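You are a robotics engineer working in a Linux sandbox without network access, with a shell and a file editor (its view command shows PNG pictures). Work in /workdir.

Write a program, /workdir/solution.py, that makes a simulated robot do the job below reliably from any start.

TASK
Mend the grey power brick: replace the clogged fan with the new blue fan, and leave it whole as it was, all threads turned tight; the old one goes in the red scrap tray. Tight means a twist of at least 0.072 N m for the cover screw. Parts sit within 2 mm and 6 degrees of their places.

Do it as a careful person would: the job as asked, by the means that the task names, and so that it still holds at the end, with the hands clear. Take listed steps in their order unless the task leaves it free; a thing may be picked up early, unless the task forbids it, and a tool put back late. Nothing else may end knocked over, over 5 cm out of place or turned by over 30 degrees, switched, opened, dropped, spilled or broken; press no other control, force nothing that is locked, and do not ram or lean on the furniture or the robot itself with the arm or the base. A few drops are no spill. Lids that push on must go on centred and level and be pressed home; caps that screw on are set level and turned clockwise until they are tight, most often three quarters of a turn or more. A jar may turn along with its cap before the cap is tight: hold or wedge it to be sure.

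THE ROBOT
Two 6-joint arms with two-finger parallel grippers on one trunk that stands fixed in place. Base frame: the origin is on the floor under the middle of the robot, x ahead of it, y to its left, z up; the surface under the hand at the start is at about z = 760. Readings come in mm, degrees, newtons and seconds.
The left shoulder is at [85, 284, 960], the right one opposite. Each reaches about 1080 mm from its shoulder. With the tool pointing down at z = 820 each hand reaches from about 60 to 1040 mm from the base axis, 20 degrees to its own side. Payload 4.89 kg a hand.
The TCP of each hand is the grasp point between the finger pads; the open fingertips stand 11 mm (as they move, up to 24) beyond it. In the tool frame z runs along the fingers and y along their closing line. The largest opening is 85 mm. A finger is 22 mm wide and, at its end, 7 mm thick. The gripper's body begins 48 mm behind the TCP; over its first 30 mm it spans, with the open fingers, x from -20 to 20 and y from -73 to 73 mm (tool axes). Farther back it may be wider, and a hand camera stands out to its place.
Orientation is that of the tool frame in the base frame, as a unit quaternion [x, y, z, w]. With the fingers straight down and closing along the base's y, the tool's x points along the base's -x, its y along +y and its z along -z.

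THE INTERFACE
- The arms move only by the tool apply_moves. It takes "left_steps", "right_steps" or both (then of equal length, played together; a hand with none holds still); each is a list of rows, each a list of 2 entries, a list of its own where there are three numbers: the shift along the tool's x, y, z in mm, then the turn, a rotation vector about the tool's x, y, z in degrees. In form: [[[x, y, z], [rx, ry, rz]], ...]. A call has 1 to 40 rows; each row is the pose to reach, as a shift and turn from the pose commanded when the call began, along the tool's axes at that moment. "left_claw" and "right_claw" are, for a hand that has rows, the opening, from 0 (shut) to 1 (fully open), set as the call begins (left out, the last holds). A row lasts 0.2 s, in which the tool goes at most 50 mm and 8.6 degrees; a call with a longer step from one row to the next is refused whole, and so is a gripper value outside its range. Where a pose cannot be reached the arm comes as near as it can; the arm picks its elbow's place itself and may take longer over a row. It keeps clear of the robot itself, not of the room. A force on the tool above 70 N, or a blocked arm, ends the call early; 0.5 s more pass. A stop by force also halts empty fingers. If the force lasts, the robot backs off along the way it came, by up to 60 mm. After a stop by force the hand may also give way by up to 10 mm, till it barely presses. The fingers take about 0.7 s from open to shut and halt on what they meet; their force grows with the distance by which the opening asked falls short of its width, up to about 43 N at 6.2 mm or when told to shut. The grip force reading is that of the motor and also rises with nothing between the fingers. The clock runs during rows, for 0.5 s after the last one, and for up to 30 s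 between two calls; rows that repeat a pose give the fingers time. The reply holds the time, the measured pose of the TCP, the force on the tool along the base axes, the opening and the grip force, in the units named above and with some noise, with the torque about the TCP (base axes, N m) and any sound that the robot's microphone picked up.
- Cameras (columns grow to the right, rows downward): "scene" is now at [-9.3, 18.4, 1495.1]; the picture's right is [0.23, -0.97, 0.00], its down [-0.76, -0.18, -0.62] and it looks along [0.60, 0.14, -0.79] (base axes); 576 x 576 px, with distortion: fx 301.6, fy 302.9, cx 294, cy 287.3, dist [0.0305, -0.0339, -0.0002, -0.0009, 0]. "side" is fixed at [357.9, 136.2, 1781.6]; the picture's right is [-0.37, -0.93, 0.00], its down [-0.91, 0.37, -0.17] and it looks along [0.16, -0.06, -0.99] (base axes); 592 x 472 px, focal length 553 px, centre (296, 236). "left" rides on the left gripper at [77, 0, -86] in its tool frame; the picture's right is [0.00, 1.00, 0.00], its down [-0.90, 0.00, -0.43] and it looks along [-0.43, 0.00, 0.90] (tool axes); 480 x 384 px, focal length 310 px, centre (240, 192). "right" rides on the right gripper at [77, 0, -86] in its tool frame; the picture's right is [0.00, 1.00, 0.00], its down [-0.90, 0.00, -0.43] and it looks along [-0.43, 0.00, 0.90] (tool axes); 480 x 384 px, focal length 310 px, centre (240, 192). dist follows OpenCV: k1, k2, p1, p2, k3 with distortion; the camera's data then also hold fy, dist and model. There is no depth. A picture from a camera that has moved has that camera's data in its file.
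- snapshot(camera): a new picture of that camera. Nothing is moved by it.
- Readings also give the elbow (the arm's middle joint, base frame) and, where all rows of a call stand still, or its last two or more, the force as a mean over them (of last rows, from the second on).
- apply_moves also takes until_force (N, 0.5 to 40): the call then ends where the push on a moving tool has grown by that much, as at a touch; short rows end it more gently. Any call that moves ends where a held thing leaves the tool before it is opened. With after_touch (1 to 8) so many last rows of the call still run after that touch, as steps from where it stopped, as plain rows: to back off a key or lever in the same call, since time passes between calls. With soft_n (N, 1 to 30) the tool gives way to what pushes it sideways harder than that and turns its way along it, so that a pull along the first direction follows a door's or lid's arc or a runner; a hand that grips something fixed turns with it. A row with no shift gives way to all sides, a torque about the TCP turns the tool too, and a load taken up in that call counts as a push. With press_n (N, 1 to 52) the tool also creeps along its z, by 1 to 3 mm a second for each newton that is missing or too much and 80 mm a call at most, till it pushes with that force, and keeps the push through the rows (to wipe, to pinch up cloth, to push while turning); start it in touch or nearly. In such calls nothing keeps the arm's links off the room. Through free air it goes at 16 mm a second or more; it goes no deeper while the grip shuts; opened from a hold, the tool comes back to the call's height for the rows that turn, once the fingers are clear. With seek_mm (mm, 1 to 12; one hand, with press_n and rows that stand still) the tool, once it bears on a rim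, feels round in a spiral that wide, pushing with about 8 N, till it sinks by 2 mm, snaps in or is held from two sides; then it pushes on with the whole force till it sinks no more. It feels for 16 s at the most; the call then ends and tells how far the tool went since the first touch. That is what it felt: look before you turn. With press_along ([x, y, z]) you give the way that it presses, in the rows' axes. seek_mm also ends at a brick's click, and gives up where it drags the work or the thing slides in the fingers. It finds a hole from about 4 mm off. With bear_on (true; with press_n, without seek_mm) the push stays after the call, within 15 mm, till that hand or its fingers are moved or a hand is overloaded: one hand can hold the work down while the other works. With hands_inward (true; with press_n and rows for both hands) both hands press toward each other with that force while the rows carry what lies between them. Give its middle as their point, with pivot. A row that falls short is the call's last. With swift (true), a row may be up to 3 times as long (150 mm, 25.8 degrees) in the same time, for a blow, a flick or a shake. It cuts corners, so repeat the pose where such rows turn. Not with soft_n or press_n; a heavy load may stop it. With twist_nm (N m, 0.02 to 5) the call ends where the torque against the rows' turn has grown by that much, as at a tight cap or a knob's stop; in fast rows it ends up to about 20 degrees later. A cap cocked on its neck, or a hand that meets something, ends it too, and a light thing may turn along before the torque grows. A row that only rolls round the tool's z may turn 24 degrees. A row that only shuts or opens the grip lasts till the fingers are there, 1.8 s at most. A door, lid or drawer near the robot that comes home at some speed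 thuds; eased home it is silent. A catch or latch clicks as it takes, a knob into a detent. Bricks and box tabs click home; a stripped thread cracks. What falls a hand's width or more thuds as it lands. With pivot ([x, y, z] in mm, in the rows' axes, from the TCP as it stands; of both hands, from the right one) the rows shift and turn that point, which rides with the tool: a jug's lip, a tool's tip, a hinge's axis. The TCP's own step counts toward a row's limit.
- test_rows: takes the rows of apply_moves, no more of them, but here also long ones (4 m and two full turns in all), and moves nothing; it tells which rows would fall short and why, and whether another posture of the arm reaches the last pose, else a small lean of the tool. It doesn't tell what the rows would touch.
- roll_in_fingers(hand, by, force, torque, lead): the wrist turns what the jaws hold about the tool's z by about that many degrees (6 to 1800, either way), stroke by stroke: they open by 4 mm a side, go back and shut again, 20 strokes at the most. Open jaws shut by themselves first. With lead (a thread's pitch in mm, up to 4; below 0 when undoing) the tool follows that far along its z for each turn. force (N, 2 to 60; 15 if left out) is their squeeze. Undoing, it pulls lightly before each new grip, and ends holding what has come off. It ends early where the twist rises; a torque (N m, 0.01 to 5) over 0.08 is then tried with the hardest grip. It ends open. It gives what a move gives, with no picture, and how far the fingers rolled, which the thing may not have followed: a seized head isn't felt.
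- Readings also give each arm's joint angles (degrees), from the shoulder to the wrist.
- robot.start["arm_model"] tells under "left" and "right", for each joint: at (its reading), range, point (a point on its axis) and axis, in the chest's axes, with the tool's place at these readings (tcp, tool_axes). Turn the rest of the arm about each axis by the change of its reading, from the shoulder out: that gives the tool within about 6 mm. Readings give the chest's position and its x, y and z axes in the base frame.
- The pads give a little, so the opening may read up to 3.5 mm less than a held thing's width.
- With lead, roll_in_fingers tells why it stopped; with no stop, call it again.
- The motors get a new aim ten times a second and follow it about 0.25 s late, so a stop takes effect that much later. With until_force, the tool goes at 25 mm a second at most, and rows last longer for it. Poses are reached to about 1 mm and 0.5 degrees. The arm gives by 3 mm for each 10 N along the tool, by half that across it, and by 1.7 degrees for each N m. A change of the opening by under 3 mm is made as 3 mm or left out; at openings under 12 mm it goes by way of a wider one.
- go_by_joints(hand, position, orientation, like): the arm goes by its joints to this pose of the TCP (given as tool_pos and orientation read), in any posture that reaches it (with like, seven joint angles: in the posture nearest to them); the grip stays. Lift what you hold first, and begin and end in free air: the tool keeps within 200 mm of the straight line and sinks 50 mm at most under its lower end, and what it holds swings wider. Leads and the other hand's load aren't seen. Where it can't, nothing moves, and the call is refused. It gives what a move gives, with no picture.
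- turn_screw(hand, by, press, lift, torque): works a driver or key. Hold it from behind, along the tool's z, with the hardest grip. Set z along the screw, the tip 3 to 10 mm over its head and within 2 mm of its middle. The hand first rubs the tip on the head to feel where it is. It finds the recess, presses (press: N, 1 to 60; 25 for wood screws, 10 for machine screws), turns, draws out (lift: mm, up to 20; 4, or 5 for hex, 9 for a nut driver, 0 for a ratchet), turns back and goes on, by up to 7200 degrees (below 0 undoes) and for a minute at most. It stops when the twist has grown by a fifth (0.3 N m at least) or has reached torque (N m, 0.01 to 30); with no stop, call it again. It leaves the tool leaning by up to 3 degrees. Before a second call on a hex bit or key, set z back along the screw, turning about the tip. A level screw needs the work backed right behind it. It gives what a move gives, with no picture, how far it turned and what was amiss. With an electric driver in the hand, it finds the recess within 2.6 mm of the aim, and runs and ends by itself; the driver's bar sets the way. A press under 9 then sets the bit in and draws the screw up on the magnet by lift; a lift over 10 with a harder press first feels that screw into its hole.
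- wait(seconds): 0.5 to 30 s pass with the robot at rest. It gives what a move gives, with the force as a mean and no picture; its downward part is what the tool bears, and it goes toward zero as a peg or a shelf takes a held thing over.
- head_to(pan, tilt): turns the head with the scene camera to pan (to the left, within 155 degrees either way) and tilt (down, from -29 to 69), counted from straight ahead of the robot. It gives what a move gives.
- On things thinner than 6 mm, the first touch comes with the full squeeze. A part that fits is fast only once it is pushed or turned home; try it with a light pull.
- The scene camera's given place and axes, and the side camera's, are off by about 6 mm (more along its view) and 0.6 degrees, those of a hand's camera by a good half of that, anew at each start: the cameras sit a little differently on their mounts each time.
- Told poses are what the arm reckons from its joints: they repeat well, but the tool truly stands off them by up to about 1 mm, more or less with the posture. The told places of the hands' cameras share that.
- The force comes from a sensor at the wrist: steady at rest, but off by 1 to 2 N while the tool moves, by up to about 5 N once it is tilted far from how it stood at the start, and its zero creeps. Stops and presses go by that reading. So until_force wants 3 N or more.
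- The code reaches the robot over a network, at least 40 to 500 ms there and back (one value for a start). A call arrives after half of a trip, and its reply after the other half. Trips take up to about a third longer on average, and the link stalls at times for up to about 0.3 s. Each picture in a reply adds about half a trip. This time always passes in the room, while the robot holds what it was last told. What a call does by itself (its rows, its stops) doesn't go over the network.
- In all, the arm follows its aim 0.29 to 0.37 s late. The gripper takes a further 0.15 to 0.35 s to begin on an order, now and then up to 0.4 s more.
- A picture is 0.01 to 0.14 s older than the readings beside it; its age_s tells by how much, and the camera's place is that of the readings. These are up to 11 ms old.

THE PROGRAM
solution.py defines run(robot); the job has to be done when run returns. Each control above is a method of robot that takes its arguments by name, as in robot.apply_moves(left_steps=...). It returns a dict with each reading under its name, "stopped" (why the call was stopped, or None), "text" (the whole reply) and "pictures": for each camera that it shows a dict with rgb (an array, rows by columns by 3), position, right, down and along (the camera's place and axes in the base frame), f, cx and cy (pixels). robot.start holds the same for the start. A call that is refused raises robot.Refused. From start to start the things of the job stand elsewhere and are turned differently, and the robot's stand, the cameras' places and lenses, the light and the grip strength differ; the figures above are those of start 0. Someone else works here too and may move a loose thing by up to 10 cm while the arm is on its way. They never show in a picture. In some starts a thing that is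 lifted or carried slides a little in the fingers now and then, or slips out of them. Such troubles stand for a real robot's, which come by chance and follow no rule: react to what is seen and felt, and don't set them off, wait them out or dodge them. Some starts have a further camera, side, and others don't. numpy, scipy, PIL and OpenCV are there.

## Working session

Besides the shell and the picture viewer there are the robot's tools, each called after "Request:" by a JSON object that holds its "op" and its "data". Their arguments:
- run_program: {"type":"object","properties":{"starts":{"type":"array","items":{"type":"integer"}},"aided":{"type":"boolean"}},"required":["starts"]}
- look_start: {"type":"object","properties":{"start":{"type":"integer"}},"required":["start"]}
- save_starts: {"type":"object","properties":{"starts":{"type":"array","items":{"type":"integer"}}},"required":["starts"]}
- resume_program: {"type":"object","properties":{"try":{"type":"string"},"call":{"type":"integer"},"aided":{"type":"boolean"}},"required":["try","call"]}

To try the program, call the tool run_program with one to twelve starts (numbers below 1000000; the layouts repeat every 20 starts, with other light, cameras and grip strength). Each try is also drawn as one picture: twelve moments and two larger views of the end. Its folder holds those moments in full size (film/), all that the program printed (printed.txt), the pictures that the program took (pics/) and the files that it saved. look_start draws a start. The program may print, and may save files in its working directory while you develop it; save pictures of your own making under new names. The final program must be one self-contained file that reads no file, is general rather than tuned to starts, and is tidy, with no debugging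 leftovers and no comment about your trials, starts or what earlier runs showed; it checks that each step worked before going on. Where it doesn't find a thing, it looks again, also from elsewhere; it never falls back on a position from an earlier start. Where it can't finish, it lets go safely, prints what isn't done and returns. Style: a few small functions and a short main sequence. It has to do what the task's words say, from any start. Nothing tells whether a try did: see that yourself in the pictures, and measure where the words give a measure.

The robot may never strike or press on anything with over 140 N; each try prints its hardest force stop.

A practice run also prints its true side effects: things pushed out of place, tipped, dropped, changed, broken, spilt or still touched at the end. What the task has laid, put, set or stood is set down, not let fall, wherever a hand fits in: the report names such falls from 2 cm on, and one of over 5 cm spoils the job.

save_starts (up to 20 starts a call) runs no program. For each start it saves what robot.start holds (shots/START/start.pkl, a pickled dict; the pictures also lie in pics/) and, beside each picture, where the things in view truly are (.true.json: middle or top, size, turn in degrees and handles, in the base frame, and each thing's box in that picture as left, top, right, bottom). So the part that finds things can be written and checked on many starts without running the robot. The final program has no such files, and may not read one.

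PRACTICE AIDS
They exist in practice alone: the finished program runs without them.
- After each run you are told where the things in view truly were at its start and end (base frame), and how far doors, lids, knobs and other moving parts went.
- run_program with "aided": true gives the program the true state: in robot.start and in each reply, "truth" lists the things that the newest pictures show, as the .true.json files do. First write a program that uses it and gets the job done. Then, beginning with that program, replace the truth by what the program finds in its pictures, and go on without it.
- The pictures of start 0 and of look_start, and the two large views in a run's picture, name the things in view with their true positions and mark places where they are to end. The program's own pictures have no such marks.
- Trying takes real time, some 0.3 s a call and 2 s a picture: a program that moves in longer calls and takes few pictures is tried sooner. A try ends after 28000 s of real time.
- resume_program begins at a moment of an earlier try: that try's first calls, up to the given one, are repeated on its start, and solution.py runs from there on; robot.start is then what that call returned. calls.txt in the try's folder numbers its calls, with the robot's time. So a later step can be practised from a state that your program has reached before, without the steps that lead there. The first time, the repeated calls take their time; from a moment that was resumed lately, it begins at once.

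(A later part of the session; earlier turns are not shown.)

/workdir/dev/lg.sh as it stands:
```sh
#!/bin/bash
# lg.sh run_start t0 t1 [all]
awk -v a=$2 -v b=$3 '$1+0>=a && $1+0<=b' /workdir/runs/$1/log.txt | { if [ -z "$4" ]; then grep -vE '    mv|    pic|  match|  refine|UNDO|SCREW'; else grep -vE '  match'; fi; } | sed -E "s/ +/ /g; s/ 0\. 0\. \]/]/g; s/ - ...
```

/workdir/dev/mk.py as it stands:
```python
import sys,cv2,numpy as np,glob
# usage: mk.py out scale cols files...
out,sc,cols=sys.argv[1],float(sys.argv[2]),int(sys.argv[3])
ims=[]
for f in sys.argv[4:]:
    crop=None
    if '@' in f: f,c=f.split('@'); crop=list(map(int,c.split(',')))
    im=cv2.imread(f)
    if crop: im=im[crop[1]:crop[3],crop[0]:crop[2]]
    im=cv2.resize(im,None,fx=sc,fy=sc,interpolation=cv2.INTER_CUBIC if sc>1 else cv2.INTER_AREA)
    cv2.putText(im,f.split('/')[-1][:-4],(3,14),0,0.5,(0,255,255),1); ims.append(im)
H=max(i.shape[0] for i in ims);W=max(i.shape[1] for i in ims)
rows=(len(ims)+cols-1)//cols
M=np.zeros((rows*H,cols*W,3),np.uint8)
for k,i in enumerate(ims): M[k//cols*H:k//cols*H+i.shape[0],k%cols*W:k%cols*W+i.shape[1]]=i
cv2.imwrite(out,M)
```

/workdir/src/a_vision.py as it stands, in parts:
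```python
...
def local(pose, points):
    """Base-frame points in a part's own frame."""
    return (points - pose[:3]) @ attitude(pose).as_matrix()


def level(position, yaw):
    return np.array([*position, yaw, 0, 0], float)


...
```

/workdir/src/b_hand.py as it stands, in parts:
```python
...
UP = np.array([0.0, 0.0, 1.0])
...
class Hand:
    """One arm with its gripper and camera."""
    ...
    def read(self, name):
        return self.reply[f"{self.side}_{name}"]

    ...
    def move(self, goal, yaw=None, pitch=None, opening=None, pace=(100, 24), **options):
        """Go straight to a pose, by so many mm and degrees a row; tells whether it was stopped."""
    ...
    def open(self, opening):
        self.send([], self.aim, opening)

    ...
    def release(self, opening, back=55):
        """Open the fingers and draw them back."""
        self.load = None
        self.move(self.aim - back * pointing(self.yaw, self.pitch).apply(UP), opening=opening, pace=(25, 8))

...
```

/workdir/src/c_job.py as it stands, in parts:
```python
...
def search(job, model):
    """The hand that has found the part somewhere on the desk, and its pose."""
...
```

View /workdir/dev/a.png

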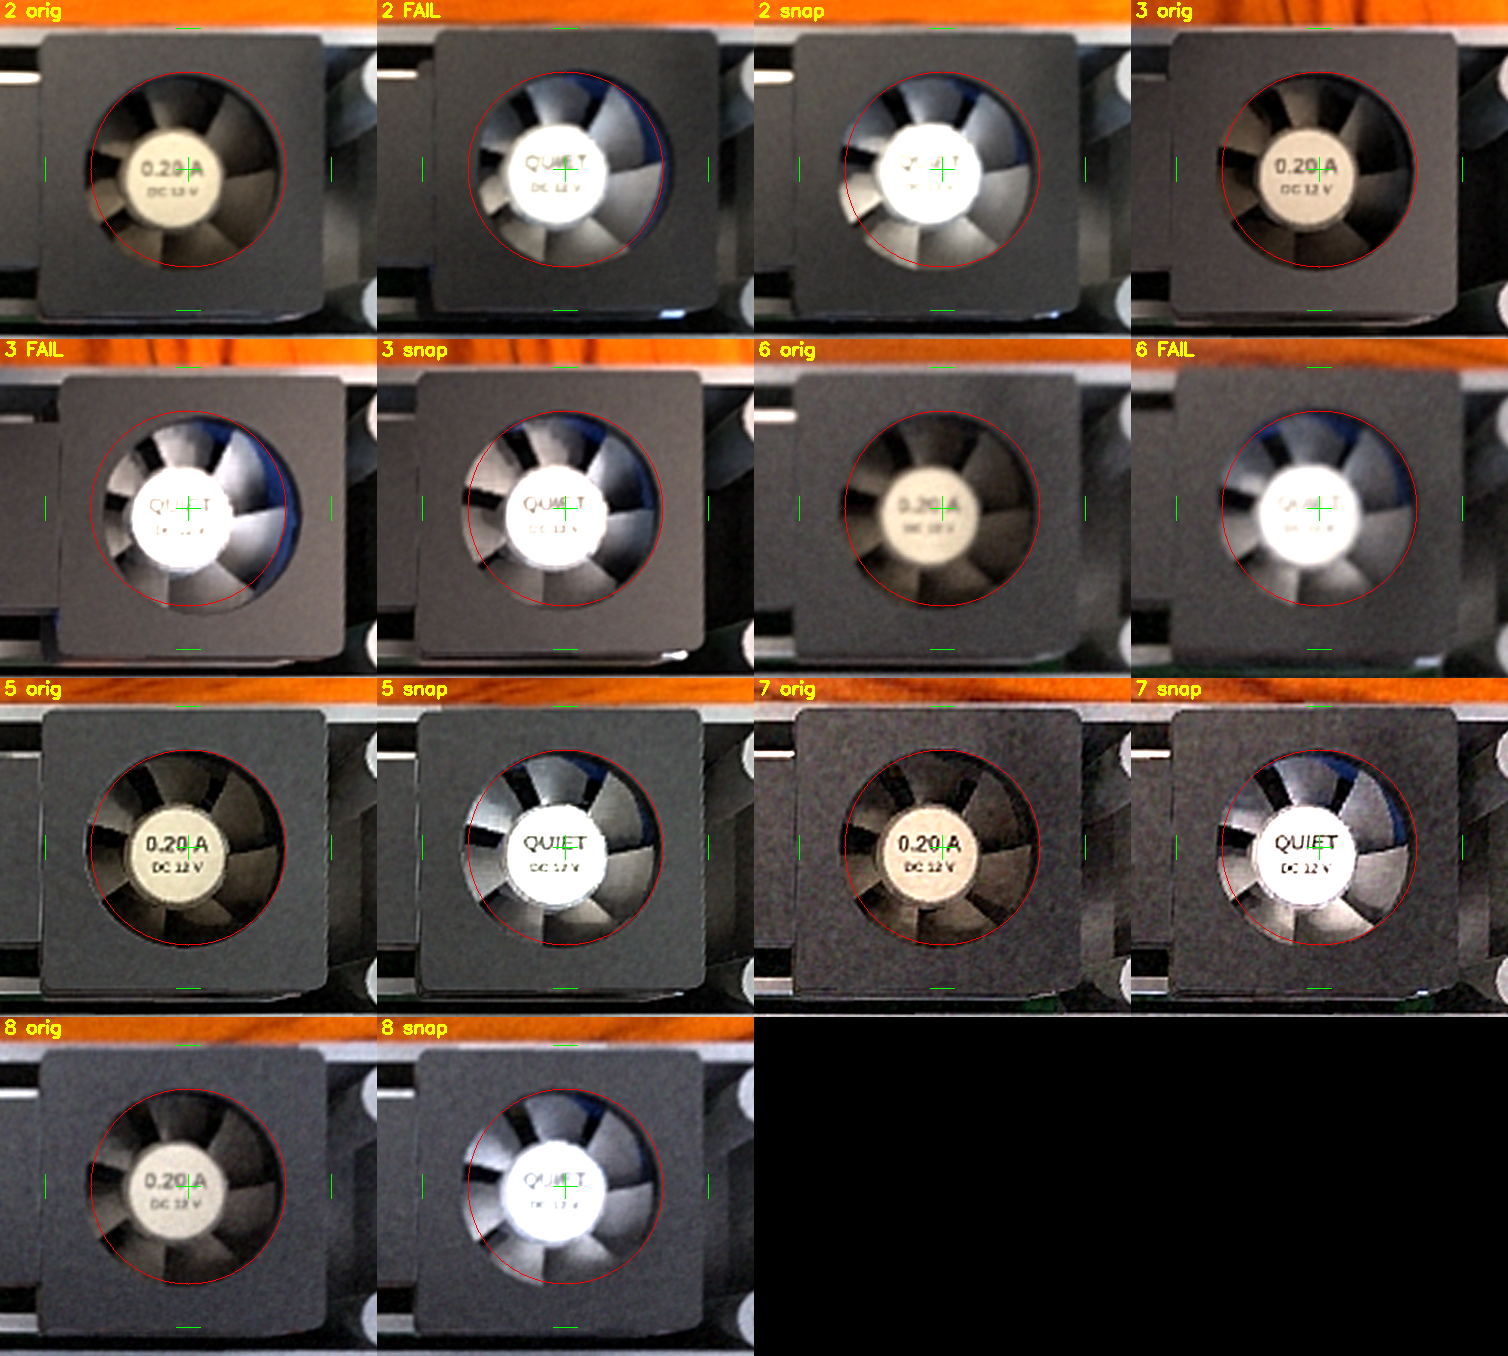

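```bash
cd /workdir; tail -1 runs/038_start4/log.txt | cut -c1-900; grep "===== " runs/038_start4/log.txt | cut -c1-140; grep "feel_down" runs/038_start4/log.txt | cut -c1-90; ls runs/038_start4/film; ls runs/038_start4/pics/*left.png | tail -25 | xargs -n1 basename | tr '\n' ' '
```

```text
 803.6 #377  ===== end wer brick [762.0, 415.0, 777.0] -100.0 0 |  blue fan [756.0, 380.0, 795.0] -100.0 0 | ick cover [762.0, 414.0, 800.0] -101.0 3 | ver screw [756.0, 493.0, 802.0] 101.0 0 | ver screw [795.0, 486.0, 802.0] 101.0 0 | ver screw [728.0, 344.0, 802.0] 76.0 0 | ver screw [771.0, 331.0, 803.0] 96.0 3 | ogged fan [794.0, -219.0, 769.0] -161.0 0 | crap tray [793.0, -221.0, 771.0] -70.0 0
   0.0 #0    ===== survey real 0 
  41.0 #35   ===== make_room real 44 wer brick [865.0, 138.0, 777.0] -101.0 0 |  blue fan [851.0, -44.0, 765.0] 31.0 0 | ick cover [865.0, 1
  41.0 #35   ===== get_bearings real 44 wer brick [865.0, 138.0, 777.0] -101.0 0 |  blue fan [851.0, -44.0, 765.0] 31.0 0 | ick cover [865.0
  64.3 #55   ===== undo_screws real 73 wer brick [865.0, 138.0, 777.0] -101.0 0 |  blue fan [851.0, -44.0, 765.0] 31.0 0 | ick cover [865.0,
 286.2 #131  ===== open_up real 533 wer brick [865.0, 135.0, 777.0] -100.0 0 |  blue fan [851.0, -44.0, 765.0] 31.0 0 | ick cover [865.0, 13
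 358.3 #163  ===== scrap_old_fan real 626 wer brick [866.0, 136.0, 777.0] -100.0 0 |  blue fan [851.0, -44.0, 765.0] 31.0 0 | ick cover [773
 481.0 #236  ===== fit_new_fan real 759 wer brick [866.0, 136.0, 777.0] -100.0 0 |  blue fan [851.0, -44.0, 765.0] 31.0 0 | ick cover [773.0
 561.7 #284  ===== close_up real 836 wer brick [866.0, 136.0, 777.0] -100.0 0 |  blue fan [859.0, 101.0, 795.0] -100.0 0 | ick cover [773.0,
 803.6 #377  ===== end wer brick [762.0, 415.0, 777.0] -100.0 0 |  blue fan [756.0, 380.0, 795.0] -100.0 0 | ick cover [762.0, 414.0, 800.0]
  49.4 #40   feel_down (left 829.98)  -> 1.22
  75.4 #60   feel_down (left 831.43)  -> -0.03
 130.7 #79   feel_down (left 831.43)  -> 0.07
 186.9 #98   feel_down (left 831.43)  -> 0.17
 241.9 #117  feel_down (left 831.43)  -> 0.27
 307.8 #140  feel_down (left 789.80) {'beyond': 15} -> 0.00
 356.3 #162  feel_down (left 783.90) {'beyond': 15} -> 1.90
 430.3 #201  feel_down (left 782.60) {'beyond': 15} -> 0.10
 476.9 #233  feel_down (right 787.30)  -> 0.10
 520.5 #257  feel_down (right 783.80) {'beyond': 15} -> -0.20
 555.1 #279  feel_down (left 813.44)  -> -0.64
 586.4 #300  feel_down (left 818.51)  -> 0.19
 593.8 #304  feel_down (left 827.69)  -> 0.61
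 622.7 #323  feel_down (left 816.44)  -> 2.06
 636.0 #328  feel_down (left 789.44) {'beyond': 15} -> 24.96
 641.7 #331  feel_down (left 789.44) {'beyond': 15} -> 26.66
 647.2 #334  feel_down (left 789.44) {'beyond': 15} -> 25.86
00_0s.png
01_38s.png
02_73s.png
03_106s.png
04_158s.png
05_226s.png
06_326s.png
07_415s.png
08_573s.png
09_681s.png
10_764s.png
11_815s.png
204_left.png 217_left.png 230_left.png 281_left.png 305_left.png 307_left.png 308_left.png 315_left.png 318_left.png 324_left.png 326_left.png 328_left.png 330_left.png 337_left.png 340_left.png 351_left.png 354_left.png 355_left.png 361_left.png 364_left.png 384_left.png 386_left.png 389_left.png 402_left.png 415_left.png 
```

```bash
cd /workdir; for s in 2 3 5 7 8 9; do echo "-- $s"; t=$(grep "sits_right (cover" runs/038_start$s/log.txt | tail -1| awk '{print $1}'); W=150 dev/lg.sh 038_start$s $(python -c "print($t-30)") $t all | grep -E "press_n|feel_down|until_force: 4|sits_right|refine .cover.*\{spans"; grep feel_down runs/038_start$s/log.txt | sed -n '2,5p' | awk '{printf "%s ", $NF}'; echo; done
cat > dev/x_cov.py <<'E'

np.set_printoptions(precision=2, suppress=True, linewidth=200)
def run(robot):
    hand = Hand(robot, 'left'); now = robot.wait(seconds=0.5); hand.reply = now; hand.aim = hand.position
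    def say(t): print(t, hand.position, hand.read('contact_force'), hand.read('torque'), hand.read('opening'), hand.heard, hand.reply['stopped'])
    def truth():
        r = robot.snapshot(camera='left')
        print([(t['name'][-6:], t['centre'], t['yaw'], t['tilt']) for t in r.get('truth', []) if 'cover' in t['name'] or 'grey' in t['name']])
    say('start'); truth()
    hand.release(72, 60); say('up'); hand.move(hand.aim + 60 * UP); truth()
E
cat src/a_vision.py src/b_hand.py dev/x_cov.py > solution.py
```

```text
-- 2
 687.4 #362 mv l 10 {until_force: 4} [852.2, 96.0, 816.3] j7 -78.7 F [-0.5, 0.6, 1.9] Tz 0.06 op 58.0 gf 39.8 STOP 10  force on the tool changed by as
 687.4 #362 feel_down (left 816.52) -> -0.22
 691.9 #365 refine (cover [852.43 96.59 807.12 -92.17]) {spans: (3.5, 1.8, 0.9)} -> (0.98 [852.17 96.05 806.64 -92.05])
 691.9 #365 sits_right (cover) -> True
1.12 0.27 0.27 0.07 
-- 3
 837.0 #370 mv l 11 {until_force: 4} [738.4, 139.3, 819.5] j7 -48.4 F [-0.2, 0.0, 1.6] Tz 0.01 op 58.0 gf 43.7 STOP 8  force on the tool changed by as
 837.0 #370 feel_down (left 816.57) -> 2.93
 841.3 #371 mv l 16 {press_n: 3.5} [738.4, 139.3, 818.5] j7 -48.3 F [-0.6, 0.0, 2.9] Tz -0.05 op 58.0 gf 43.8 
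 845.5 #372 mv l 16 {press_n: 3.5} [738.2, 139.3, 818.5] j7 -48.3 F [-0.5, -0.7, 3.2] Tz 0.07 op 58.0 gf 43.5 
 849.8 #373 mv l 16 {press_n: 3.5} [738.0, 139.6, 818.5] j7 -48.2 F [-0.5, 0.9, 3.5] Tz 0.11 op 58.0 gf 43.3 
 854.0 #374 mv l 16 {press_n: 3.5} [738.2, 139.1, 818.8] j7 -48.2 F [-0.3, 0.3, 3.5] Tz 0.01 op 58.0 gf 43.2 
 859.5 #377 refine (cover [738.28 140.7 807.72 299.27]) {spans: (3.5, 1.8, 0.9)} -> (0.93 [738.07 140.43 807.83 300.48])
 859.5 #377 sits_right (cover) -> True
0.27 0.27 -0.13 0.07 
-- 5
 541.6 #262 mv l 11 {until_force: 4} [687.1, 71.6, 818.5] j7 52.6 F [1.1, 0.4, -6.2] Tz 0.01 op 57.9 gf 31.4 STOP 4  force on the tool changed by as m
 543.9 #263 mv l 7 {until_force: 4} [688.9, 71.9, 814.6] j7 52.3 F [1.6, 0.6, -2.4] Tz 0.0 op 57.9 gf 31.8 
 543.9 #263 feel_down (left 816.27) -> -1.67
 548.6 #266 refine (cover [688.29 70.87 807.62 214.64]) {spans: (3.5, 1.8, 0.9)} -> (0.98 [688.48 70.09 807.61 214.17])
 548.6 #266 sits_right (cover) -> True
0.27 0.07 0.17 0.17 
-- 7
 537.0 #247 mv l 10 {until_force: 4} [706.0, 123.0, 816.5] j7 64.5 F [-0.3, -0.5, 1.0] Tz 0.0 op 58.1 gf 31.4 STOP 10  force on the tool changed by as
 537.0 #247 feel_down (left 816.65) -> -0.15
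 541.5 #250 refine (cover [705.07 122.81 808.02 230.48]) {spans: (3.5, 1.8, 0.9)} -> (0.99 [705.35 122.51 808.15 230.34])
 541.5 #250 sits_right (cover) -> True
-0.13 -0.13 -0.03 0.07 
-- 8
 494.9 #246 mv l 10 {until_force: 4} [695.8, 203.6, 819.2] j7 32.4 F [0.1, 0.1, -4.5] Tz 0.0 op 58.0 gf 31.6 STOP 4  force on the tool changed by as m
 497.3 #247 mv l 7 {until_force: 4} [696.3, 203.0, 816.2] j7 32.4 F [0.5, 0.5, 1.0] Tz 0.0 op 58.0 gf 32.3 STOP 7  force on the tool changed by as muc
 497.3 #247 feel_down (left 816.74) -> -0.54
 501.7 #250 refine (cover [695.28 203.9 807.12 205.34]) {spans: (3.5, 1.8, 0.9)} -> (0.95 [695.48 203.13 807.1 205.13])
 501.7 #250 sits_right (cover) -> True
0.17 0.17 0.27 -0.03 
-- 9
 626.1 #293 mv l 10 {until_force: 4} [635.6, 5.8, 819.6] j7 -115.0 F [0.8, 1.7, -4.9] Tz 0.03 op 58.1 gf 39.5 STOP 4  force on the tool changed by as 
 628.2 #294 mv l 7 {until_force: 4} [635.8, 5.5, 818.7] j7 -115.1 F [0.4, 1.6, -0.5] Tz 0.05 op 58.1 gf 39.4 STOP 7  force on the tool changed by as m
 628.2 #294 feel_down (left 816.90) -> 1.80
 632.3 #295 mv l 16 {press_n: 3.5} [635.4, 5.3, 817.0] j7 -114.7 F [0.7, 1.4, 3.6] Tz 0.02 op 58.1 gf 39.4 
 637.4 #298 refine (cover [635.67 5.13 807.42 219.96]) {spans: (3.5, 1.8, 0.9)} -> (0.98 [635.32 4.72 807.46 219.99])
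 637.4 #298 sits_right (cover) -> True
-0.03 -0.03 0.27 0.17 
```

Request:
{"op": "resume_program", "data": {"try": "038_start4", "call": 325, "aided": true}}

```text
start 4: the program ran to its end; ended at 636 s after 5 calls; force stops 0; side effects: none; picture: runs/040_start4/film.png
truly, at the start (base frame, mm): grey power brick middle [865.0, 138.0, 777.0], turned -101.0 degrees; new blue fan middle [851.0, -44.0, 765.0], turned 31.0 degrees; brick cover middle [865.0, 138.0, 797.0], turned -101.0 degrees; cover screw middle [860.0, 216.0, 799.0], turned -101.0 degrees; cover screw middle [899.0, 209.0, 799.0], turned -101.0 degrees; cover screw middle [832.0, 67.0, 799.0], turned -101.0 degrees; cover screw middle [871.0, 60.0, 799.0], turned -101.0 degrees; scrap top [793.0, -221.0, 764.0], turned -70.0 degrees; cross screwdriver middle [733.0, -28.0, 775.0], turned -96.0 degrees; red scrap tray middle [793.0, -221.0, 771.0], turned -70.0 degrees
truly, at the end (base frame, mm): grey power brick middle [868.0, 134.0, 777.0], turned -101.0 degrees; new blue fan middle [861.0, 100.0, 795.0], turned -101.0 degrees; brick cover middle [868.0, 133.0, 800.0], turned -101.0 degrees; cover screw middle [862.0, 212.0, 802.0], turned 101.0 degrees; cover screw middle [902.0, 205.0, 802.0], turned 101.0 degrees; cover screw middle [834.0, 63.0, 802.0], turned 84.0 degrees; cover screw middle [877.0, 50.0, 803.0], turned 96.0 degrees; clogged fan middle [794.0, -219.0, 769.0], turned -161.0 degrees; scrap top [793.0, -221.0, 764.0], turned -70.0 degrees; parts dish middle [1015.0, 260.0, 770.0], turned -90.0 degrees; cross screwdriver middle [733.0, -28.0, 775.0], turned -96.0 degrees; laptop middle [1141.0, 111.0, 768.0], turned -138.0 degrees; laptop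 lid middle [1238.0, 3.0, 881.0], turned to 108.1 degrees (shut 0.0, open 125.0); red scrap tray middle [793.0, -221.0, 771.0], turned -70.0 degrees
truly, parts that move: laptop lid turns from 0 (shut) to 125 (open) degrees: 108.1 at the start, 108.1 to 108.1 on the way, 108.1 at the end; blower rotor turns from 0 (shut) to 360 (open) degrees: -0 at the start, -0 to -0 on the way, -0 at the end
start [867.9 133.5 813.3] [1.0, 2.0, 1.2] [-0.34, 0.19, -0.03] 58.8  None
[(' brick', [868.0, 134.0, 777.0], -101.0, 0), (' cover', [867.0, 133.0, 800.0], -101.0, 2), (' screw', [862.0, 212.0, 802.0], 101.0, 0), (' screw', [902.0, 205.0, 802.0], 101.0, 0), (' screw', [834.0, 63.0, 802.0], 85.0, 0), (' screw', [877.0, 50.0, 803.0], 96.0, 2), (' cover', [1141.0, 481.0, 800.0], -94.0, 0)]
up [867.5 134.4 872.8] [0.9, 1.5, -0.6] [-0.23, 0.12, 0.0] 72.4  None
[(' brick', [868.0, 134.0, 777.0], -101.0, 0), (' cover', [868.0, 133.0, 800.0], -101.0, 2), (' screw', [862.0, 212.0, 802.0], 101.0, 0), (' screw', [902.0, 205.0, 802.0], 101.0, 0), (' screw', [834.0, 63.0, 802.0], 84.0, 0), (' screw', [877.0, 50.0, 803.0], 96.0, 3)]
```

```bash
cd /workdir; ls runs/040_start4/pics | tail -8; f=$(ls runs/040_start4/pics/*left.png | tail -1); python dev/mk.py dev/a.png 1.6 2 runs/038_start4/pics/361_left.png runs/038_start4/pics/364_left.png $f runs/038_start4/pics/355_left.png
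```

```text
374_left.json
374_left.png
377_left.json
377_left.png
```

View /workdir/dev/a.png

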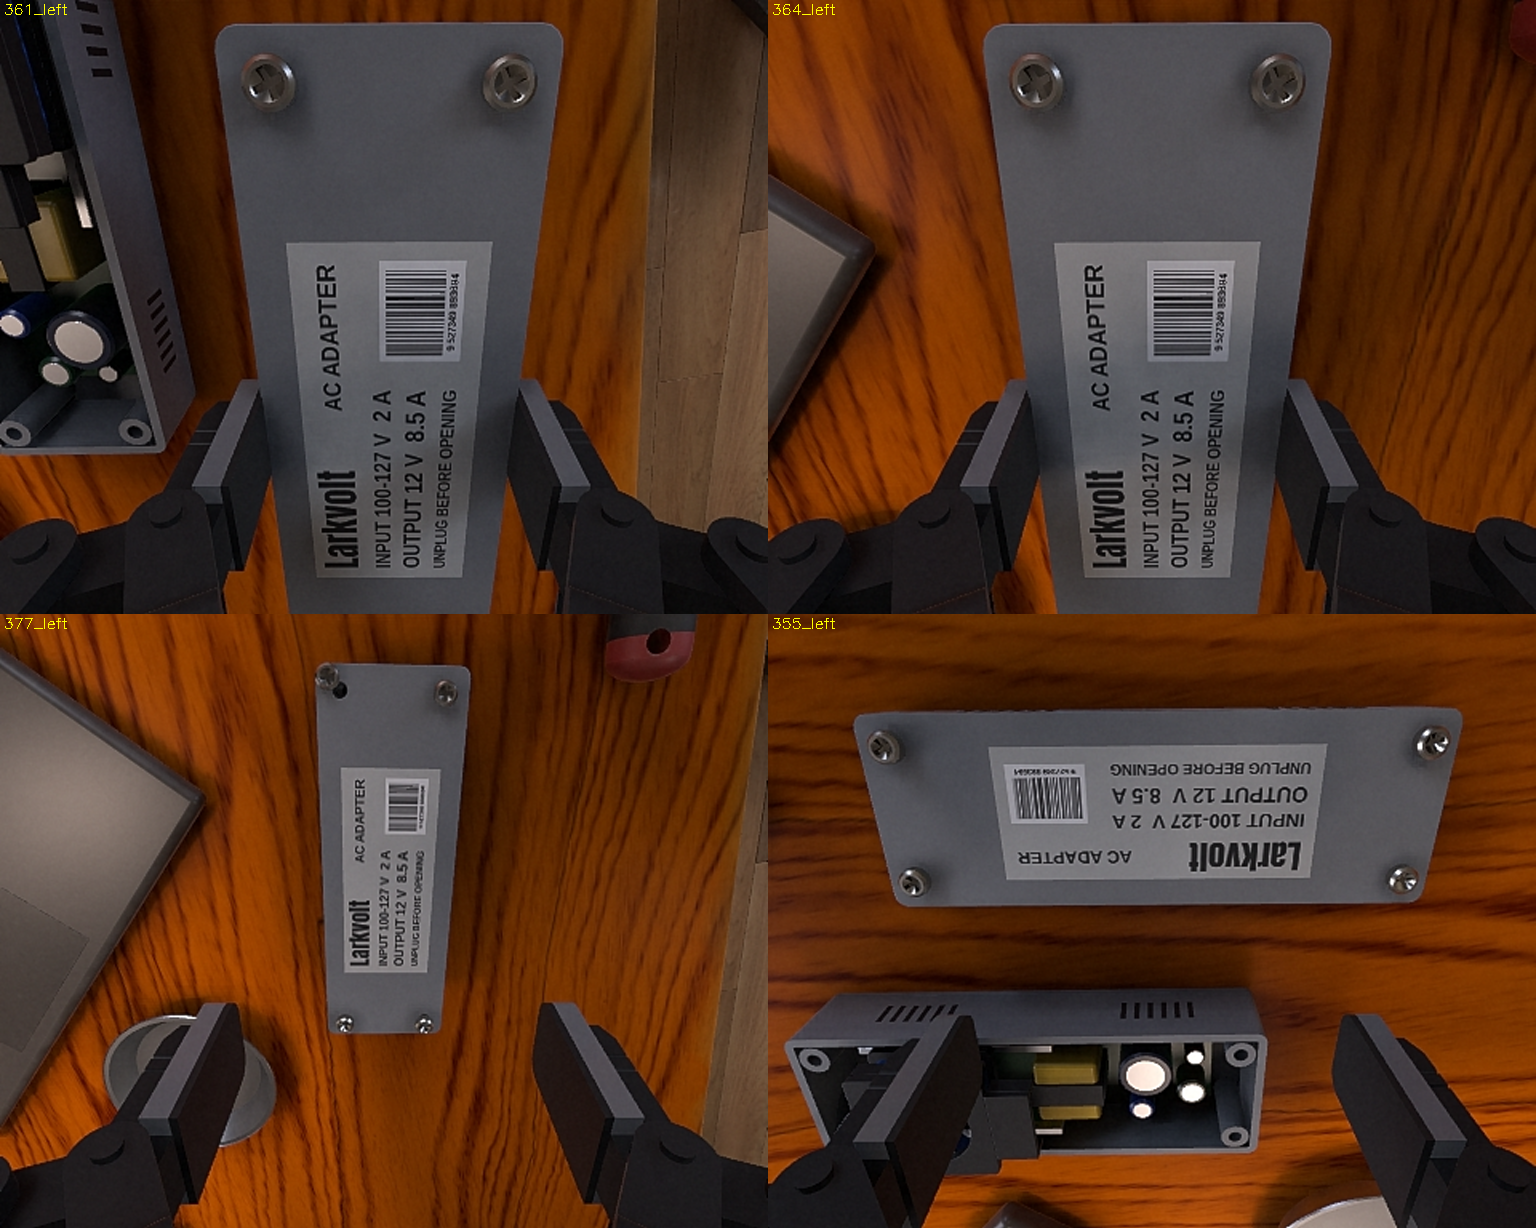

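```bash
cd /workdir; python - <<'E'
import glob,re
for f in sorted(glob.glob('runs/0[23]*/log.txt')):
    L=open(f).read().splitlines()
    for i,l in enumerate(L):
        if 'put_on_seat' in l:
            j=i-1
            while j>0 and not re.search(r'pick_up|put_on_seat|=====',L[j]): j-=1
            seg=L[j:i+1]; name=re.search(r'pick_up \((\w+ ?\w*)',seg[0]); name=name and name.group(1)[:7]
            fd=[k for k,s in enumerate(seg) if 'feel_down' in s]
            if not fd: print(f[5:16],name,'no feel', l.split()[-1]); continue
            z=float(re.search(r'\(\w+ ([\d.]+)',seg[fd[0]]).group(1)); gaps=[seg[fd[0]].split()[-1]]
            gaps+=['%.1f'%(float(re.search(r'\[[-\d.]+, [-\d.]+, ([\d.]+)\]',s).group(1))-z) for s in seg if "'press_n': 3" in s and ' 16 ' in s]
            tl=[re.findall(r'[-\d.]+',s.split('->')[-1])[-2:] for s in seg if 'refine' in s and "'tilt'" in s]
            if name and ('cover' in name or len(gaps)>1): print(f[5:16],name,gaps,'tilt',tl[-2:-1], l.split()[-1])
E
```

```text
029_start19 cover l ['3.01'] tilt [['-0.23', '0.22']] seen')
029_start19 None no feel put_on_seat)
029_start19 None no feel put_on_seat
031_start0/ fan hoo ['4.13', '0.2'] tilt [['0.5', '0.28']] True
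031_start0/ cover l ['2.94', '0.1'] tilt [['-0.11', '0.07']] True
031_start1/ cover l ['0.03'] tilt [['-0.12', '-0.52']] True
031_start17 cover l ['2.92', '-0.4'] tilt [['0.41', '0.28']] True
031_start19 fan hoo ['4.72', '0.1'] tilt [['0.16', '-0.35']] True
031_start19 cover l ['0.22'] tilt [['0.02', '0.23']] True
038_start2/ new fan no feel False
038_start2/ cover l ['-0.22'] tilt [['-0.82', '-0.12']] True
038_start3/ fan hoo ['2.96', '0.9'] tilt [['-0.81', '0.26']] True
038_start3/ cover l ['2.93', '1.9', '1.9', '1.9', '2.2'] tilt [['-0.52', '-0.95']] True
038_start4/ cover l ['2.06', '1.6', '-2.7'] tilt [['0.1', '-0.1']] False
038_start5/ new fan no feel False
038_start5/ cover l ['-1.67'] tilt [['-0.41', '0.11']] True
038_start7/ cover l ['-0.15'] tilt [['0.15', '-0.31']] True
038_start8/ cover l ['-0.54'] tilt [['-0.52', '-0.13']] True
038_start9/ fan hoo ['4.54', '-0.3'] tilt [['0.82', '0.41']] True
038_start9/ cover l ['1.80', '0.1'] tilt [['0.08', '-0.23']] True
```

Request:
{"op": "resume_program", "data": {"try": "038_start4", "call": 324, "aided": true}}

```text
start 4: the program ran to its end; ended at 632 s after 5 calls; force stops 0; side effects: none; picture: runs/041_start4/film.png
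truly, at the start (base frame, mm): grey power brick middle [865.0, 138.0, 777.0], turned -101.0 degrees; new blue fan middle [851.0, -44.0, 765.0], turned 31.0 degrees; brick cover middle [865.0, 138.0, 797.0], turned -101.0 degrees; cover screw middle [860.0, 216.0, 799.0], turned -101.0 degrees; cover screw middle [899.0, 209.0, 799.0], turned -101.0 degrees; cover screw middle [832.0, 67.0, 799.0], turned -101.0 degrees; cover screw middle [871.0, 60.0, 799.0], turned -101.0 degrees; scrap top [793.0, -221.0, 764.0], turned -70.0 degrees; cross screwdriver middle [733.0, -28.0, 775.0], turned -96.0 degrees; red scrap tray middle [793.0, -221.0, 771.0], turned -70.0 degrees
truly, at the end (base frame, mm): grey power brick middle [868.0, 133.0, 777.0], turned -100.0 degrees; new blue fan middle [862.0, 99.0, 795.0], turned -99.0 degrees; brick cover middle [867.0, 133.0, 800.0], turned -100.0 degrees; cover screw middle [861.0, 212.0, 802.0], turned 102.0 degrees; cover screw middle [900.0, 205.0, 802.0], turned 102.0 degrees; cover screw middle [835.0, 61.0, 803.0], turned 117.0 degrees; cover screw middle [877.0, 50.0, 803.0], turned 96.0 degrees; clogged fan middle [794.0, -219.0, 769.0], turned -161.0 degrees; scrap top [793.0, -221.0, 764.0], turned -70.0 degrees; parts dish middle [1015.0, 260.0, 770.0], turned -90.0 degrees; cross screwdriver middle [733.0, -28.0, 775.0], turned -96.0 degrees; laptop middle [1141.0, 111.0, 768.0], turned -138.0 degrees; laptop lid middle [1238.0, 3.0, 881.0], turned to 108.1 degrees (shut 0.0, open 125.0); red scrap tray middle [793.0, -221.0, 771.0], turned -70.0 degrees
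truly, parts that move: laptop lid turns from 0 (shut) to 125 (open) degrees: 108.1 at the start, 108.1 to 108.1 on the way, 108.1 at the end; blower rotor turns from 0 (shut) to 360 (open) degrees: -0 at the start, -0 to -0 on the way, -0 at the end
start [867.  133.4 818. ] [1.0, 0.2, 2.8] [0.14, 0.15, 0.02] 58.1  None
[(' brick', [868.0, 133.0, 777.0], -100.0, 0), (' cover', [867.0, 134.0, 800.0], -100.0, 2), (' screw', [861.0, 212.0, 802.0], 102.0, 0), (' screw', [900.0, 205.0, 802.0], 102.0, 0), (' screw', [835.0, 62.0, 803.0], 115.0, 2), (' screw', [878.0, 50.0, 803.0], 97.0, 2), (' cover', [1141.0, 481.0, 800.0], -94.0, 0)]
up [867.9 134.1 877.1] [0.6, 0.5, 0.6] [-0.07, 0.07, -0.01] 72.1  None
[(' brick', [868.0, 133.0, 777.0], -100.0, 0), (' cover', [867.0, 133.0, 800.0], -100.0, 2), (' screw', [861.0, 212.0, 802.0], 102.0, 0), (' screw', [900.0, 205.0, 802.0], 102.0, 0), (' screw', [835.0, 61.0, 803.0], 117.0, 2), (' screw', [877.0, 50.0, 803.0], 96.0, 2)]
```

Request:
{"op": "resume_program", "data": {"try": "038_start4", "call": 323, "aided": true}}

```text
start 4: the program ran to its end; ended at 628 s after 5 calls; force stops 0; side effects: none; picture: runs/042_start4/film.png
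truly, at the start (base frame, mm): grey power brick middle [865.0, 138.0, 777.0], turned -101.0 degrees; new blue fan middle [851.0, -44.0, 765.0], turned 31.0 degrees; brick cover middle [865.0, 138.0, 797.0], turned -101.0 degrees; cover screw middle [860.0, 216.0, 799.0], turned -101.0 degrees; cover screw middle [899.0, 209.0, 799.0], turned -101.0 degrees; cover screw middle [832.0, 67.0, 799.0], turned -101.0 degrees; cover screw middle [871.0, 60.0, 799.0], turned -101.0 degrees; scrap top [793.0, -221.0, 764.0], turned -70.0 degrees; cross screwdriver middle [733.0, -28.0, 775.0], turned -96.0 degrees; red scrap tray middle [793.0, -221.0, 771.0], turned -70.0 degrees
truly, at the end (base frame, mm): grey power brick middle [867.0, 134.0, 777.0], turned -100.0 degrees; new blue fan middle [861.0, 99.0, 795.0], turned -99.0 degrees; brick cover middle [867.0, 133.0, 800.0], turned -100.0 degrees; cover screw middle [861.0, 212.0, 802.0], turned 102.0 degrees; cover screw middle [900.0, 205.0, 802.0], turned 102.0 degrees; cover screw middle [834.0, 62.0, 802.0], turned 113.0 degrees; cover screw middle [877.0, 50.0, 803.0], turned 96.0 degrees; clogged fan middle [794.0, -219.0, 769.0], turned -161.0 degrees; scrap top [793.0, -221.0, 764.0], turned -70.0 degrees; parts dish middle [1015.0, 260.0, 770.0], turned -90.0 degrees; cross screwdriver middle [733.0, -28.0, 775.0], turned -96.0 degrees; laptop middle [1141.0, 111.0, 768.0], turned -138.0 degrees; laptop lid middle [1238.0, 3.0, 881.0], turned to 108.1 degrees (shut 0.0, open 125.0); red scrap tray middle [793.0, -221.0, 771.0], turned -70.0 degrees
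truly, parts that move: laptop lid turns from 0 (shut) to 125 (open) degrees: 108.1 at the start, 108.1 to 108.1 on the way, 108.1 at the end; blower rotor turns from 0 (shut) to 360 (open) degrees: -0 at the start, -0 to -0 on the way, -0 at the end
start [867.3 133.2 818.6] [1.1, 0.1, 2.2] [0.12, 0.18, -0.01] 58.1  None
[(' brick', [867.0, 134.0, 777.0], -100.0, 0), (' cover', [867.0, 133.0, 800.0], -100.0, 2), (' screw', [861.0, 212.0, 802.0], 102.0, 0), (' screw', [900.0, 205.0, 802.0], 102.0, 0), (' screw', [834.0, 62.0, 804.0], 113.0, 2), (' screw', [877.0, 50.0, 804.0], 96.0, 2), (' cover', [1141.0, 481.0, 800.0], -94.0, 0)]
up [867.6 133.7 878. ] [0.5, 0.6, -0.5] [-0.1, 0.09, 0.01] 72.1  None
[(' brick', [867.0, 134.0, 777.0], -100.0, 0), (' cover', [867.0, 133.0, 800.0], -100.0, 2), (' screw', [861.0, 212.0, 802.0], 102.0, 0), (' screw', [900.0, 205.0, 802.0], 102.0, 0), (' screw', [834.0, 62.0, 802.0], 113.0, 0), (' screw', [877.0, 50.0, 803.0], 96.0, 3)]
```

```bash
cd /workdir; cat > dev/x_cov.py <<'E'

np.set_printoptions(precision=1, suppress=True, linewidth=200)
def run(robot):
    hand = Hand(robot, 'left'); now = robot.wait(seconds=0.5); hand.reply = now; hand.aim = hand.position
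    def truth():
        r = robot.snapshot(camera='left'); T = r.get('truth', [])
        b = [t for t in T if t['name'] == 'grey power brick'][0]; B = level(b['centre'], b['yaw'])
        print(hand.position, hand.read('contact_force'), [(*(int(round(v)) for v in local(B, np.array(t['centre']))), int(t['yaw']), t['tilt']) for t in T if t['name'] in ('brick cover', 'cover screw')], hand.heard)
    truth()
    for k in range(7):
        hand.move(hand.aim - 0.8 * UP, pace=(0.4, 8)); truth()
E
cat src/a_vision.py src/b_hand.py dev/x_cov.py > solution.py
```

```text
(no output)
```

Request:
{"op": "resume_program", "data": {"try": "038_start4", "call": 322, "aided": true}}

```text
start 4: the program ran to its end; ended at 632 s after 16 calls; force stops 0; side effects: gb cover is still touched; picture: runs/043_start4/film.png
truly, at the start (base frame, mm): grey power brick middle [865.0, 138.0, 777.0], turned -101.0 degrees; new blue fan middle [851.0, -44.0, 765.0], turned 31.0 degrees; brick cover middle [865.0, 138.0, 797.0], turned -101.0 degrees; cover screw middle [860.0, 216.0, 799.0], turned -101.0 degrees; cover screw middle [899.0, 209.0, 799.0], turned -101.0 degrees; cover screw middle [832.0, 67.0, 799.0], turned -101.0 degrees; cover screw middle [871.0, 60.0, 799.0], turned -101.0 degrees; scrap top [793.0, -221.0, 764.0], turned -70.0 degrees; cross screwdriver middle [733.0, -28.0, 775.0], turned -96.0 degrees; red scrap tray middle [793.0, -221.0, 771.0], turned -70.0 degrees
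truly, at the end (base frame, mm): grey power brick middle [867.0, 134.0, 777.0], turned -100.0 degrees; new blue fan middle [861.0, 99.0, 795.0], turned -99.0 degrees; brick cover middle [867.0, 134.0, 798.0], turned -99.0 degrees; cover screw middle [860.0, 212.0, 802.0], turned 102.0 degrees; cover screw middle [900.0, 205.0, 802.0], turned 105.0 degrees; cover screw middle [835.0, 62.0, 802.0], turned 112.0 degrees; cover screw middle [874.0, 56.0, 802.0], turned 77.0 degrees; clogged fan middle [794.0, -219.0, 769.0], turned -161.0 degrees; scrap top [793.0, -221.0, 764.0], turned -70.0 degrees; parts dish middle [1015.0, 260.0, 770.0], turned -90.0 degrees; cross screwdriver middle [733.0, -28.0, 775.0], turned -96.0 degrees; laptop middle [1141.0, 111.0, 768.0], turned -138.0 degrees; red scrap tray middle [793.0, -221.0, 771.0], turned -70.0 degrees; laptop lid middle [1238.0, 3.0, 881.0], turned to 108.1 degrees (shut 0.0, open 125.0); power brick middle [1141.0, 475.0, 780.0], turned -94.0 degrees
truly, parts that move: laptop lid turns from 0 (shut) to 125 (open) degrees: 108.1 at the start, 108.1 to 108.1 on the way, 108.1 at the end; blower rotor turns from 0 (shut) to 360 (open) degrees: -0 at the start, -0 to -0 on the way, -0 at the end
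[867.2 133.2 822.1] [1.3, 1.0, 1.0] [(0, 0, 26, -100, 0), (-76, -20, 28, 102, 0), (-76, 20, 28, 101, 0), (77, -20, 28, 112, 0), (77, 21, 28, 106, 0)] 
[867.3 133.4 820.7] [1.4, 0.7, 0.3] [(0, 0, 25, -100, 0), (-76, -20, 26, 102, 0), (-77, 20, 26, 104, 0), (77, -20, 26, 112, 0), (76, 20, 26, 77, 0)] 
[867.  133.3 819.6] [0.4, 1.5, -2.3] [(1, 0, 23, -99, 0), (-76, -20, 24, 103, 0), (-75, 19, 24, 105, 0), (76, -19, 24, 112, 0), (76, 20, 24, 77, 0)] 
[867.4 133.5 819.3] [0.9, 1.5, -0.3] [(0, 0, 23, -99, 0), (-76, -20, 25, 102, 0), (-77, 20, 25, 105, 0), (76, -19, 25, 112, 0), (76, 20, 25, 77, 0)] 
[867.5 133.2 819.1] [0.4, 0.6, 0.1] [(0, 0, 23, -99, 0), (-76, -20, 25, 102, 0), (-76, 20, 25, 105, 0), (76, -19, 25, 112, 0), (76, 20, 25, 77, 0)] 
[867.6 133.5 817.9] [0.0, 0.7, 0.2] [(0, 1, 22, -99, 0), (-76, -20, 25, 102, 0), (-76, 20, 25, 105, 0), (76, -19, 25, 112, 0), (76, 20, 25, 77, 0)] 
[867.5 133.7 817.8] [0.5, 0.6, 0.4] [(0, 1, 22, -99, 0), (-76, -20, 25, 102, 0), (-76, 20, 25, 105, 0), (76, -19, 25, 112, 0), (76, 20, 25, 77, 0)] 
[867.5 133.5 816.5] [0.7, 0.0, 0.9] [(0, 0, 21, -99, 0), (-76, -20, 25, 102, 0), (-76, 20, 25, 105, 0), (76, -19, 25, 112, 0), (76, 20, 25, 77, 0)]
```

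```bash
cd /workdir; for s in 7 8 5 9; do echo "-- $s"; grep "SCREW" runs/038_start$s/log.txt | grep -v "SCREW 330" | sed -E "s/ +/ /g; s/\{'twist_nm': //; s/\}//" | cut -d' ' -f4- | head -16; done; grep UNDO runs/038_start3/log.txt | sed -E "s/ +/ /g" | cut -d' ' -f2- | tail -14
```

```text
-- 7
SCREW 110 0.06 True turned 106 past -18.0 brick -130.0 Tz -0.04 gf 31.7 z 0.5 
SCREW 25 0.085 True turned 6 past -15.0 brick -130.0 Tz -0.04 gf 31.6 z 0.8 
SCREW 45 0.15 False turned 45 past -8.0 brick -130.0 Tz 0.04 gf 31.9 z 0.6 
SCREW 110 0.06 True turned 105 past -15.0 brick -131.0 Tz -0.05 gf 31.7 z 0.8 
SCREW 25 0.085 True turned 16 past -13.0 brick -131.0 Tz -0.06 gf 31.7 z 0.6 
SCREW 45 0.15 False turned 44 past -6.0 brick -131.0 Tz 0.02 gf 31.5 z 0.3 
SCREW 110 0.06 False turned 110 past -19.0 brick -132.0 Tz -0.02 gf 32.2 z 0.5 
SCREW 110 0.06 True turned 18 past -11.0 brick -132.0 Tz -0.05 gf 31.4 z 0.4 
SCREW 25 0.085 False turned 25 past -4.0 brick -132.0 Tz 0.02 gf 31.8 z 0.3 
SCREW 110 0.06 True turned 1 past -3.0 brick -132.0 Tz -0.1 gf 31.7 z 0.3 
SCREW 25 0.085 True turned 1 past -4.0 brick -132.0 Tz -0.08 gf 31.7 z 0.3 
SCREW 45 0.15 False turned 45 past 2.0 brick -132.0 Tz 0.03 gf 32.0 z 0.3 
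SCREW 110 0.06 False turned 110 past -14.0 brick -132.0 Tz 0.02 gf 31.5 z 0.3 
SCREW 110 0.06 True turned 3 past -11.0 brick -132.0 Tz -0.08 gf 32.4 z 0.3 
SCREW 25 0.085 True turned 9 past -7.0 brick -132.0 Tz -0.06 gf 32.0 z 0.4 
SCREW 45 0.15 False turned 45 past -1.0 brick -132.0 Tz 0.02 gf 32.3 z 0.3 
-- 8
SCREW 110 0.06 True turned 110 past -13.0 brick -155.0 Tz 0.02 gf 32.4 z 0.5 
SCREW 25 0.085 True turned 16 past -8.0 brick -155.0 Tz -0.01 gf 32.9 z 0.3 
SCREW 45 0.15 False turned 45 past -6.0 brick -155.0 Tz 0.05 gf 32.3 z 0.3 
SCREW 110 0.06 True turned 108 past -16.0 brick -155.0 Tz -0.04 gf 32.5 z 0.4 
SCREW 25 0.085 False turned 25 past -8.0 brick -155.0 Tz 0.03 gf 32.9 z 0.4 
SCREW 110 0.06 True turned 1 past -5.0 brick -155.0 Tz -0.04 gf 33.1 z 0.5 
SCREW 25 0.085 True turned 0 past -5.0 brick -155.0 Tz -0.05 gf 33.2 z 0.4 
SCREW 45 0.15 False turned 45 past -1.0 brick -155.0 Tz 0.07 gf 32.6 z 0.4 
SCREW 110 0.06 False turned 110 past -11.0 brick -156.0 Tz 0.02 gf 32.5 z 0.4 
SCREW 110 0.06 True turned 2 past -9.0 brick -156.0 Tz -0.04 gf 33.0 z 0.8 
SCREW 25 0.085 True turned 5 past -5.0 brick -156.0 Tz -0.05 gf 33.0 z 0.7 
SCREW 45 0.15 False turned 45 past 1.0 brick -156.0 Tz 0.06 gf 32.8 z 0.5 
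SCREW 110 0.06 False turned 110 past -12.0 brick -156.0 Tz 0.04 gf 32.2 z -0.2 
SCREW 110 0.06 True turned 1 past -11.0 brick -156.0 Tz -0.04 gf 32.6 z 0.2 
SCREW 25 0.085 True turned 6 past -5.0 brick -156.0 Tz -0.04 gf 32.7 z 0.2 
SCREW 45 0.15 False turned 45 past 2.0 brick -156.0 Tz 0.04 gf 33.2 z 0.1 
-- 5
SCREW 110 0.06 False turned 110 past 34.0 brick -146.0 Tz 0.0 gf 31.5 z 0.7 
SCREW 110 0.06 False turned 110 past 144.0 brick -146.0 Tz 0.01 gf 32.3 z 0.6 
SCREW 110 0.06 False turned 110 past -106.0 brick -146.0 Tz 0.02 gf 32.1 z 0.1 
SCREW 110 0.06 True turned 84 past -22.0 brick -146.0 Tz -0.01 gf 32.1 z 0.1 
SCREW 25 0.085 True turned 12 past -12.0 brick -146.0 Tz -0.02 gf 31.7 z 0.3 
SCREW 45 0.15 False turned 45 past -7.0 brick -146.0 Tz 0.06 gf 31.5 z 0.4 
SCREW 110 0.06 False turned 110 past -22.0 brick -146.0 Tz 0.02 gf 31.8 z 0.4 
SCREW 110 0.06 True turned 25 past -1.0 brick -146.0 Tz -0.01 gf 31.7 z 0.4 
SCREW 25 0.085 True turned 6 past 4.0 brick -146.0 Tz -0.02 gf 31.7 z 0.5 
SCREW 45 0.15 False turned 45 past 10.0 brick -146.0 Tz 0.08 gf 31.8 z 0.5 
SCREW 110 0.06 False turned 110 past -12.0 brick -147.0 Tz 0.05 gf 31.7 z 0.7 
SCREW 110 0.06 True turned 4 past -7.0 brick -146.0 Tz -0.04 gf 31.3 z 0.8 
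SCREW 25 0.085 False turned 25 past -2.0 brick -146.0 Tz 0.05 gf 32.2 z 0.7 
SCREW 110 0.06 True turned 0 past -2.0 brick -146.0 Tz -0.04 gf 31.4 z 0.7 
SCREW 25 0.085 True turned 1 past -2.0 brick -146.0 Tz -0.04 gf 32.1 z 0.7 
SCREW 45 0.15 False turned 45 past 3.0 brick -146.0 Tz 0.08 gf 31.2 z 0.6 
-- 9
SCREW 110 0.06 False turned 110 past -14.0 brick -141.0 Tz 0.03 gf 39.5 z 0.8 
SCREW 110 0.06 True turned 28 past 14.0 brick -141.0 Tz -0.04 gf 39.5 z 0.3 
SCREW 25 0.085 True turned 18 past 19.0 brick -141.0 Tz -0.03 gf 40.1 z 0.3 
SCREW 45 0.15 True turned 38 past 30.0 brick -141.0 Tz 0.0 gf 40.4 z 0.3 
SCREW 110 0.06 True turned 110 past -14.0 brick -141.0 Tz 0.0 gf 39.6 z 0.6 
SCREW 25 0.085 True turned 17 past -10.0 brick -141.0 Tz -0.04 gf 39.5 z 0.4 
SCREW 45 0.15 True turned 36 past 0.0 brick -141.0 Tz -0.02 gf 39.5 z 0.4 
SCREW 110 0.06 False turned 110 past -13.0 brick -141.0 Tz 0.03 gf 39.7 z 0.0 
SCREW 110 0.06 True turned 16 past -6.0 brick -141.0 Tz -0.04 gf 39.2 z 1.1 
SCREW 25 0.085 True turned 23 past 0.0 brick -141.0 Tz -0.03 gf 39.8 z 0.3 
SCREW 45 0.15 False turned 45 past 7.0 brick -141.0 Tz 0.08 gf 39.8 z 0.3 
SCREW 110 0.06 False turned 110 past -13.0 brick -141.0 Tz 0.04 gf 40.0 z 0.3 
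SCREW 110 0.06 True turned 4 past -9.0 brick -141.0 Tz -0.05 gf 39.9 z 1.2 
SCREW 25 0.085 True turned 2 past -7.0 brick -141.0 Tz -0.01 gf 39.8 z 0.1 
SCREW 45 0.15 False turned 45 past 2.0 brick -141.0 Tz 0.08 gf 40.5 z 0.2 
224.2 #102 UNDO 330 {} False turned 0 past 31.0 brick -105.0 Tz 0.01 gf 43.5 z 1.0 
233.4 #104 UNDO 330 {} False turned 0 past 60.0 brick -105.0 Tz 0.0 gf 43.6 z 1.5 
242.5 #106 UNDO 330 {} False turned 0 past 90.0 brick -105.0 Tz 0.0 gf 43.9 z 1.3 
251.8 #108 UNDO 330 {} False turned 0 past 123.0 brick -105.0 Tz 0.0 gf 44.1 z 1.7 
260.9 #110 UNDO 330 {} False turned 0 past 152.0 brick -105.0 Tz 0.01 gf 43.4 z 0.6 
286.1 #121 UNDO 330 {} False turned 0 past 33.0 brick -105.0 Tz 0.0 gf 44.0 z 0.9 
295.1 #123 UNDO 330 {} False turned 0 past 63.0 brick -105.0 Tz 0.01 gf 43.7 z 1.7 
304.2 #125 UNDO 330 {} False turned 0 past 94.0 brick -105.0 Tz 0.0 gf 44.3 z 1.1 
313.2 #127 UNDO 330 {} False turned 0 past 124.0 brick -105.0 Tz 0.0 gf 44.2 z 1.1 
322.5 #129 UNDO 330 {} False turned 0 past 155.0 brick -105.0 Tz 0.01 gf 43.6 z 0.5 
370.4 #149 UNDO 330 {} False turned 0 past 70.0 brick -103.0 Tz 0.01 gf 44.1 z 0.4 
395.0 #160 UNDO 330 {} False turned 0 past 67.0 brick -101.0 Tz 0.01 gf 43.3 z 0.9 
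420.2 #171 UNDO 330 {} False turned 0 past 71.0 brick -89.0 Tz 0.01 gf 43.9 z 0.8 
447.4 #184 UNDO 330 {} False turned 0 past 73.0 brick -61.0 Tz 0.0 gf 44.3 z 0.7 
```

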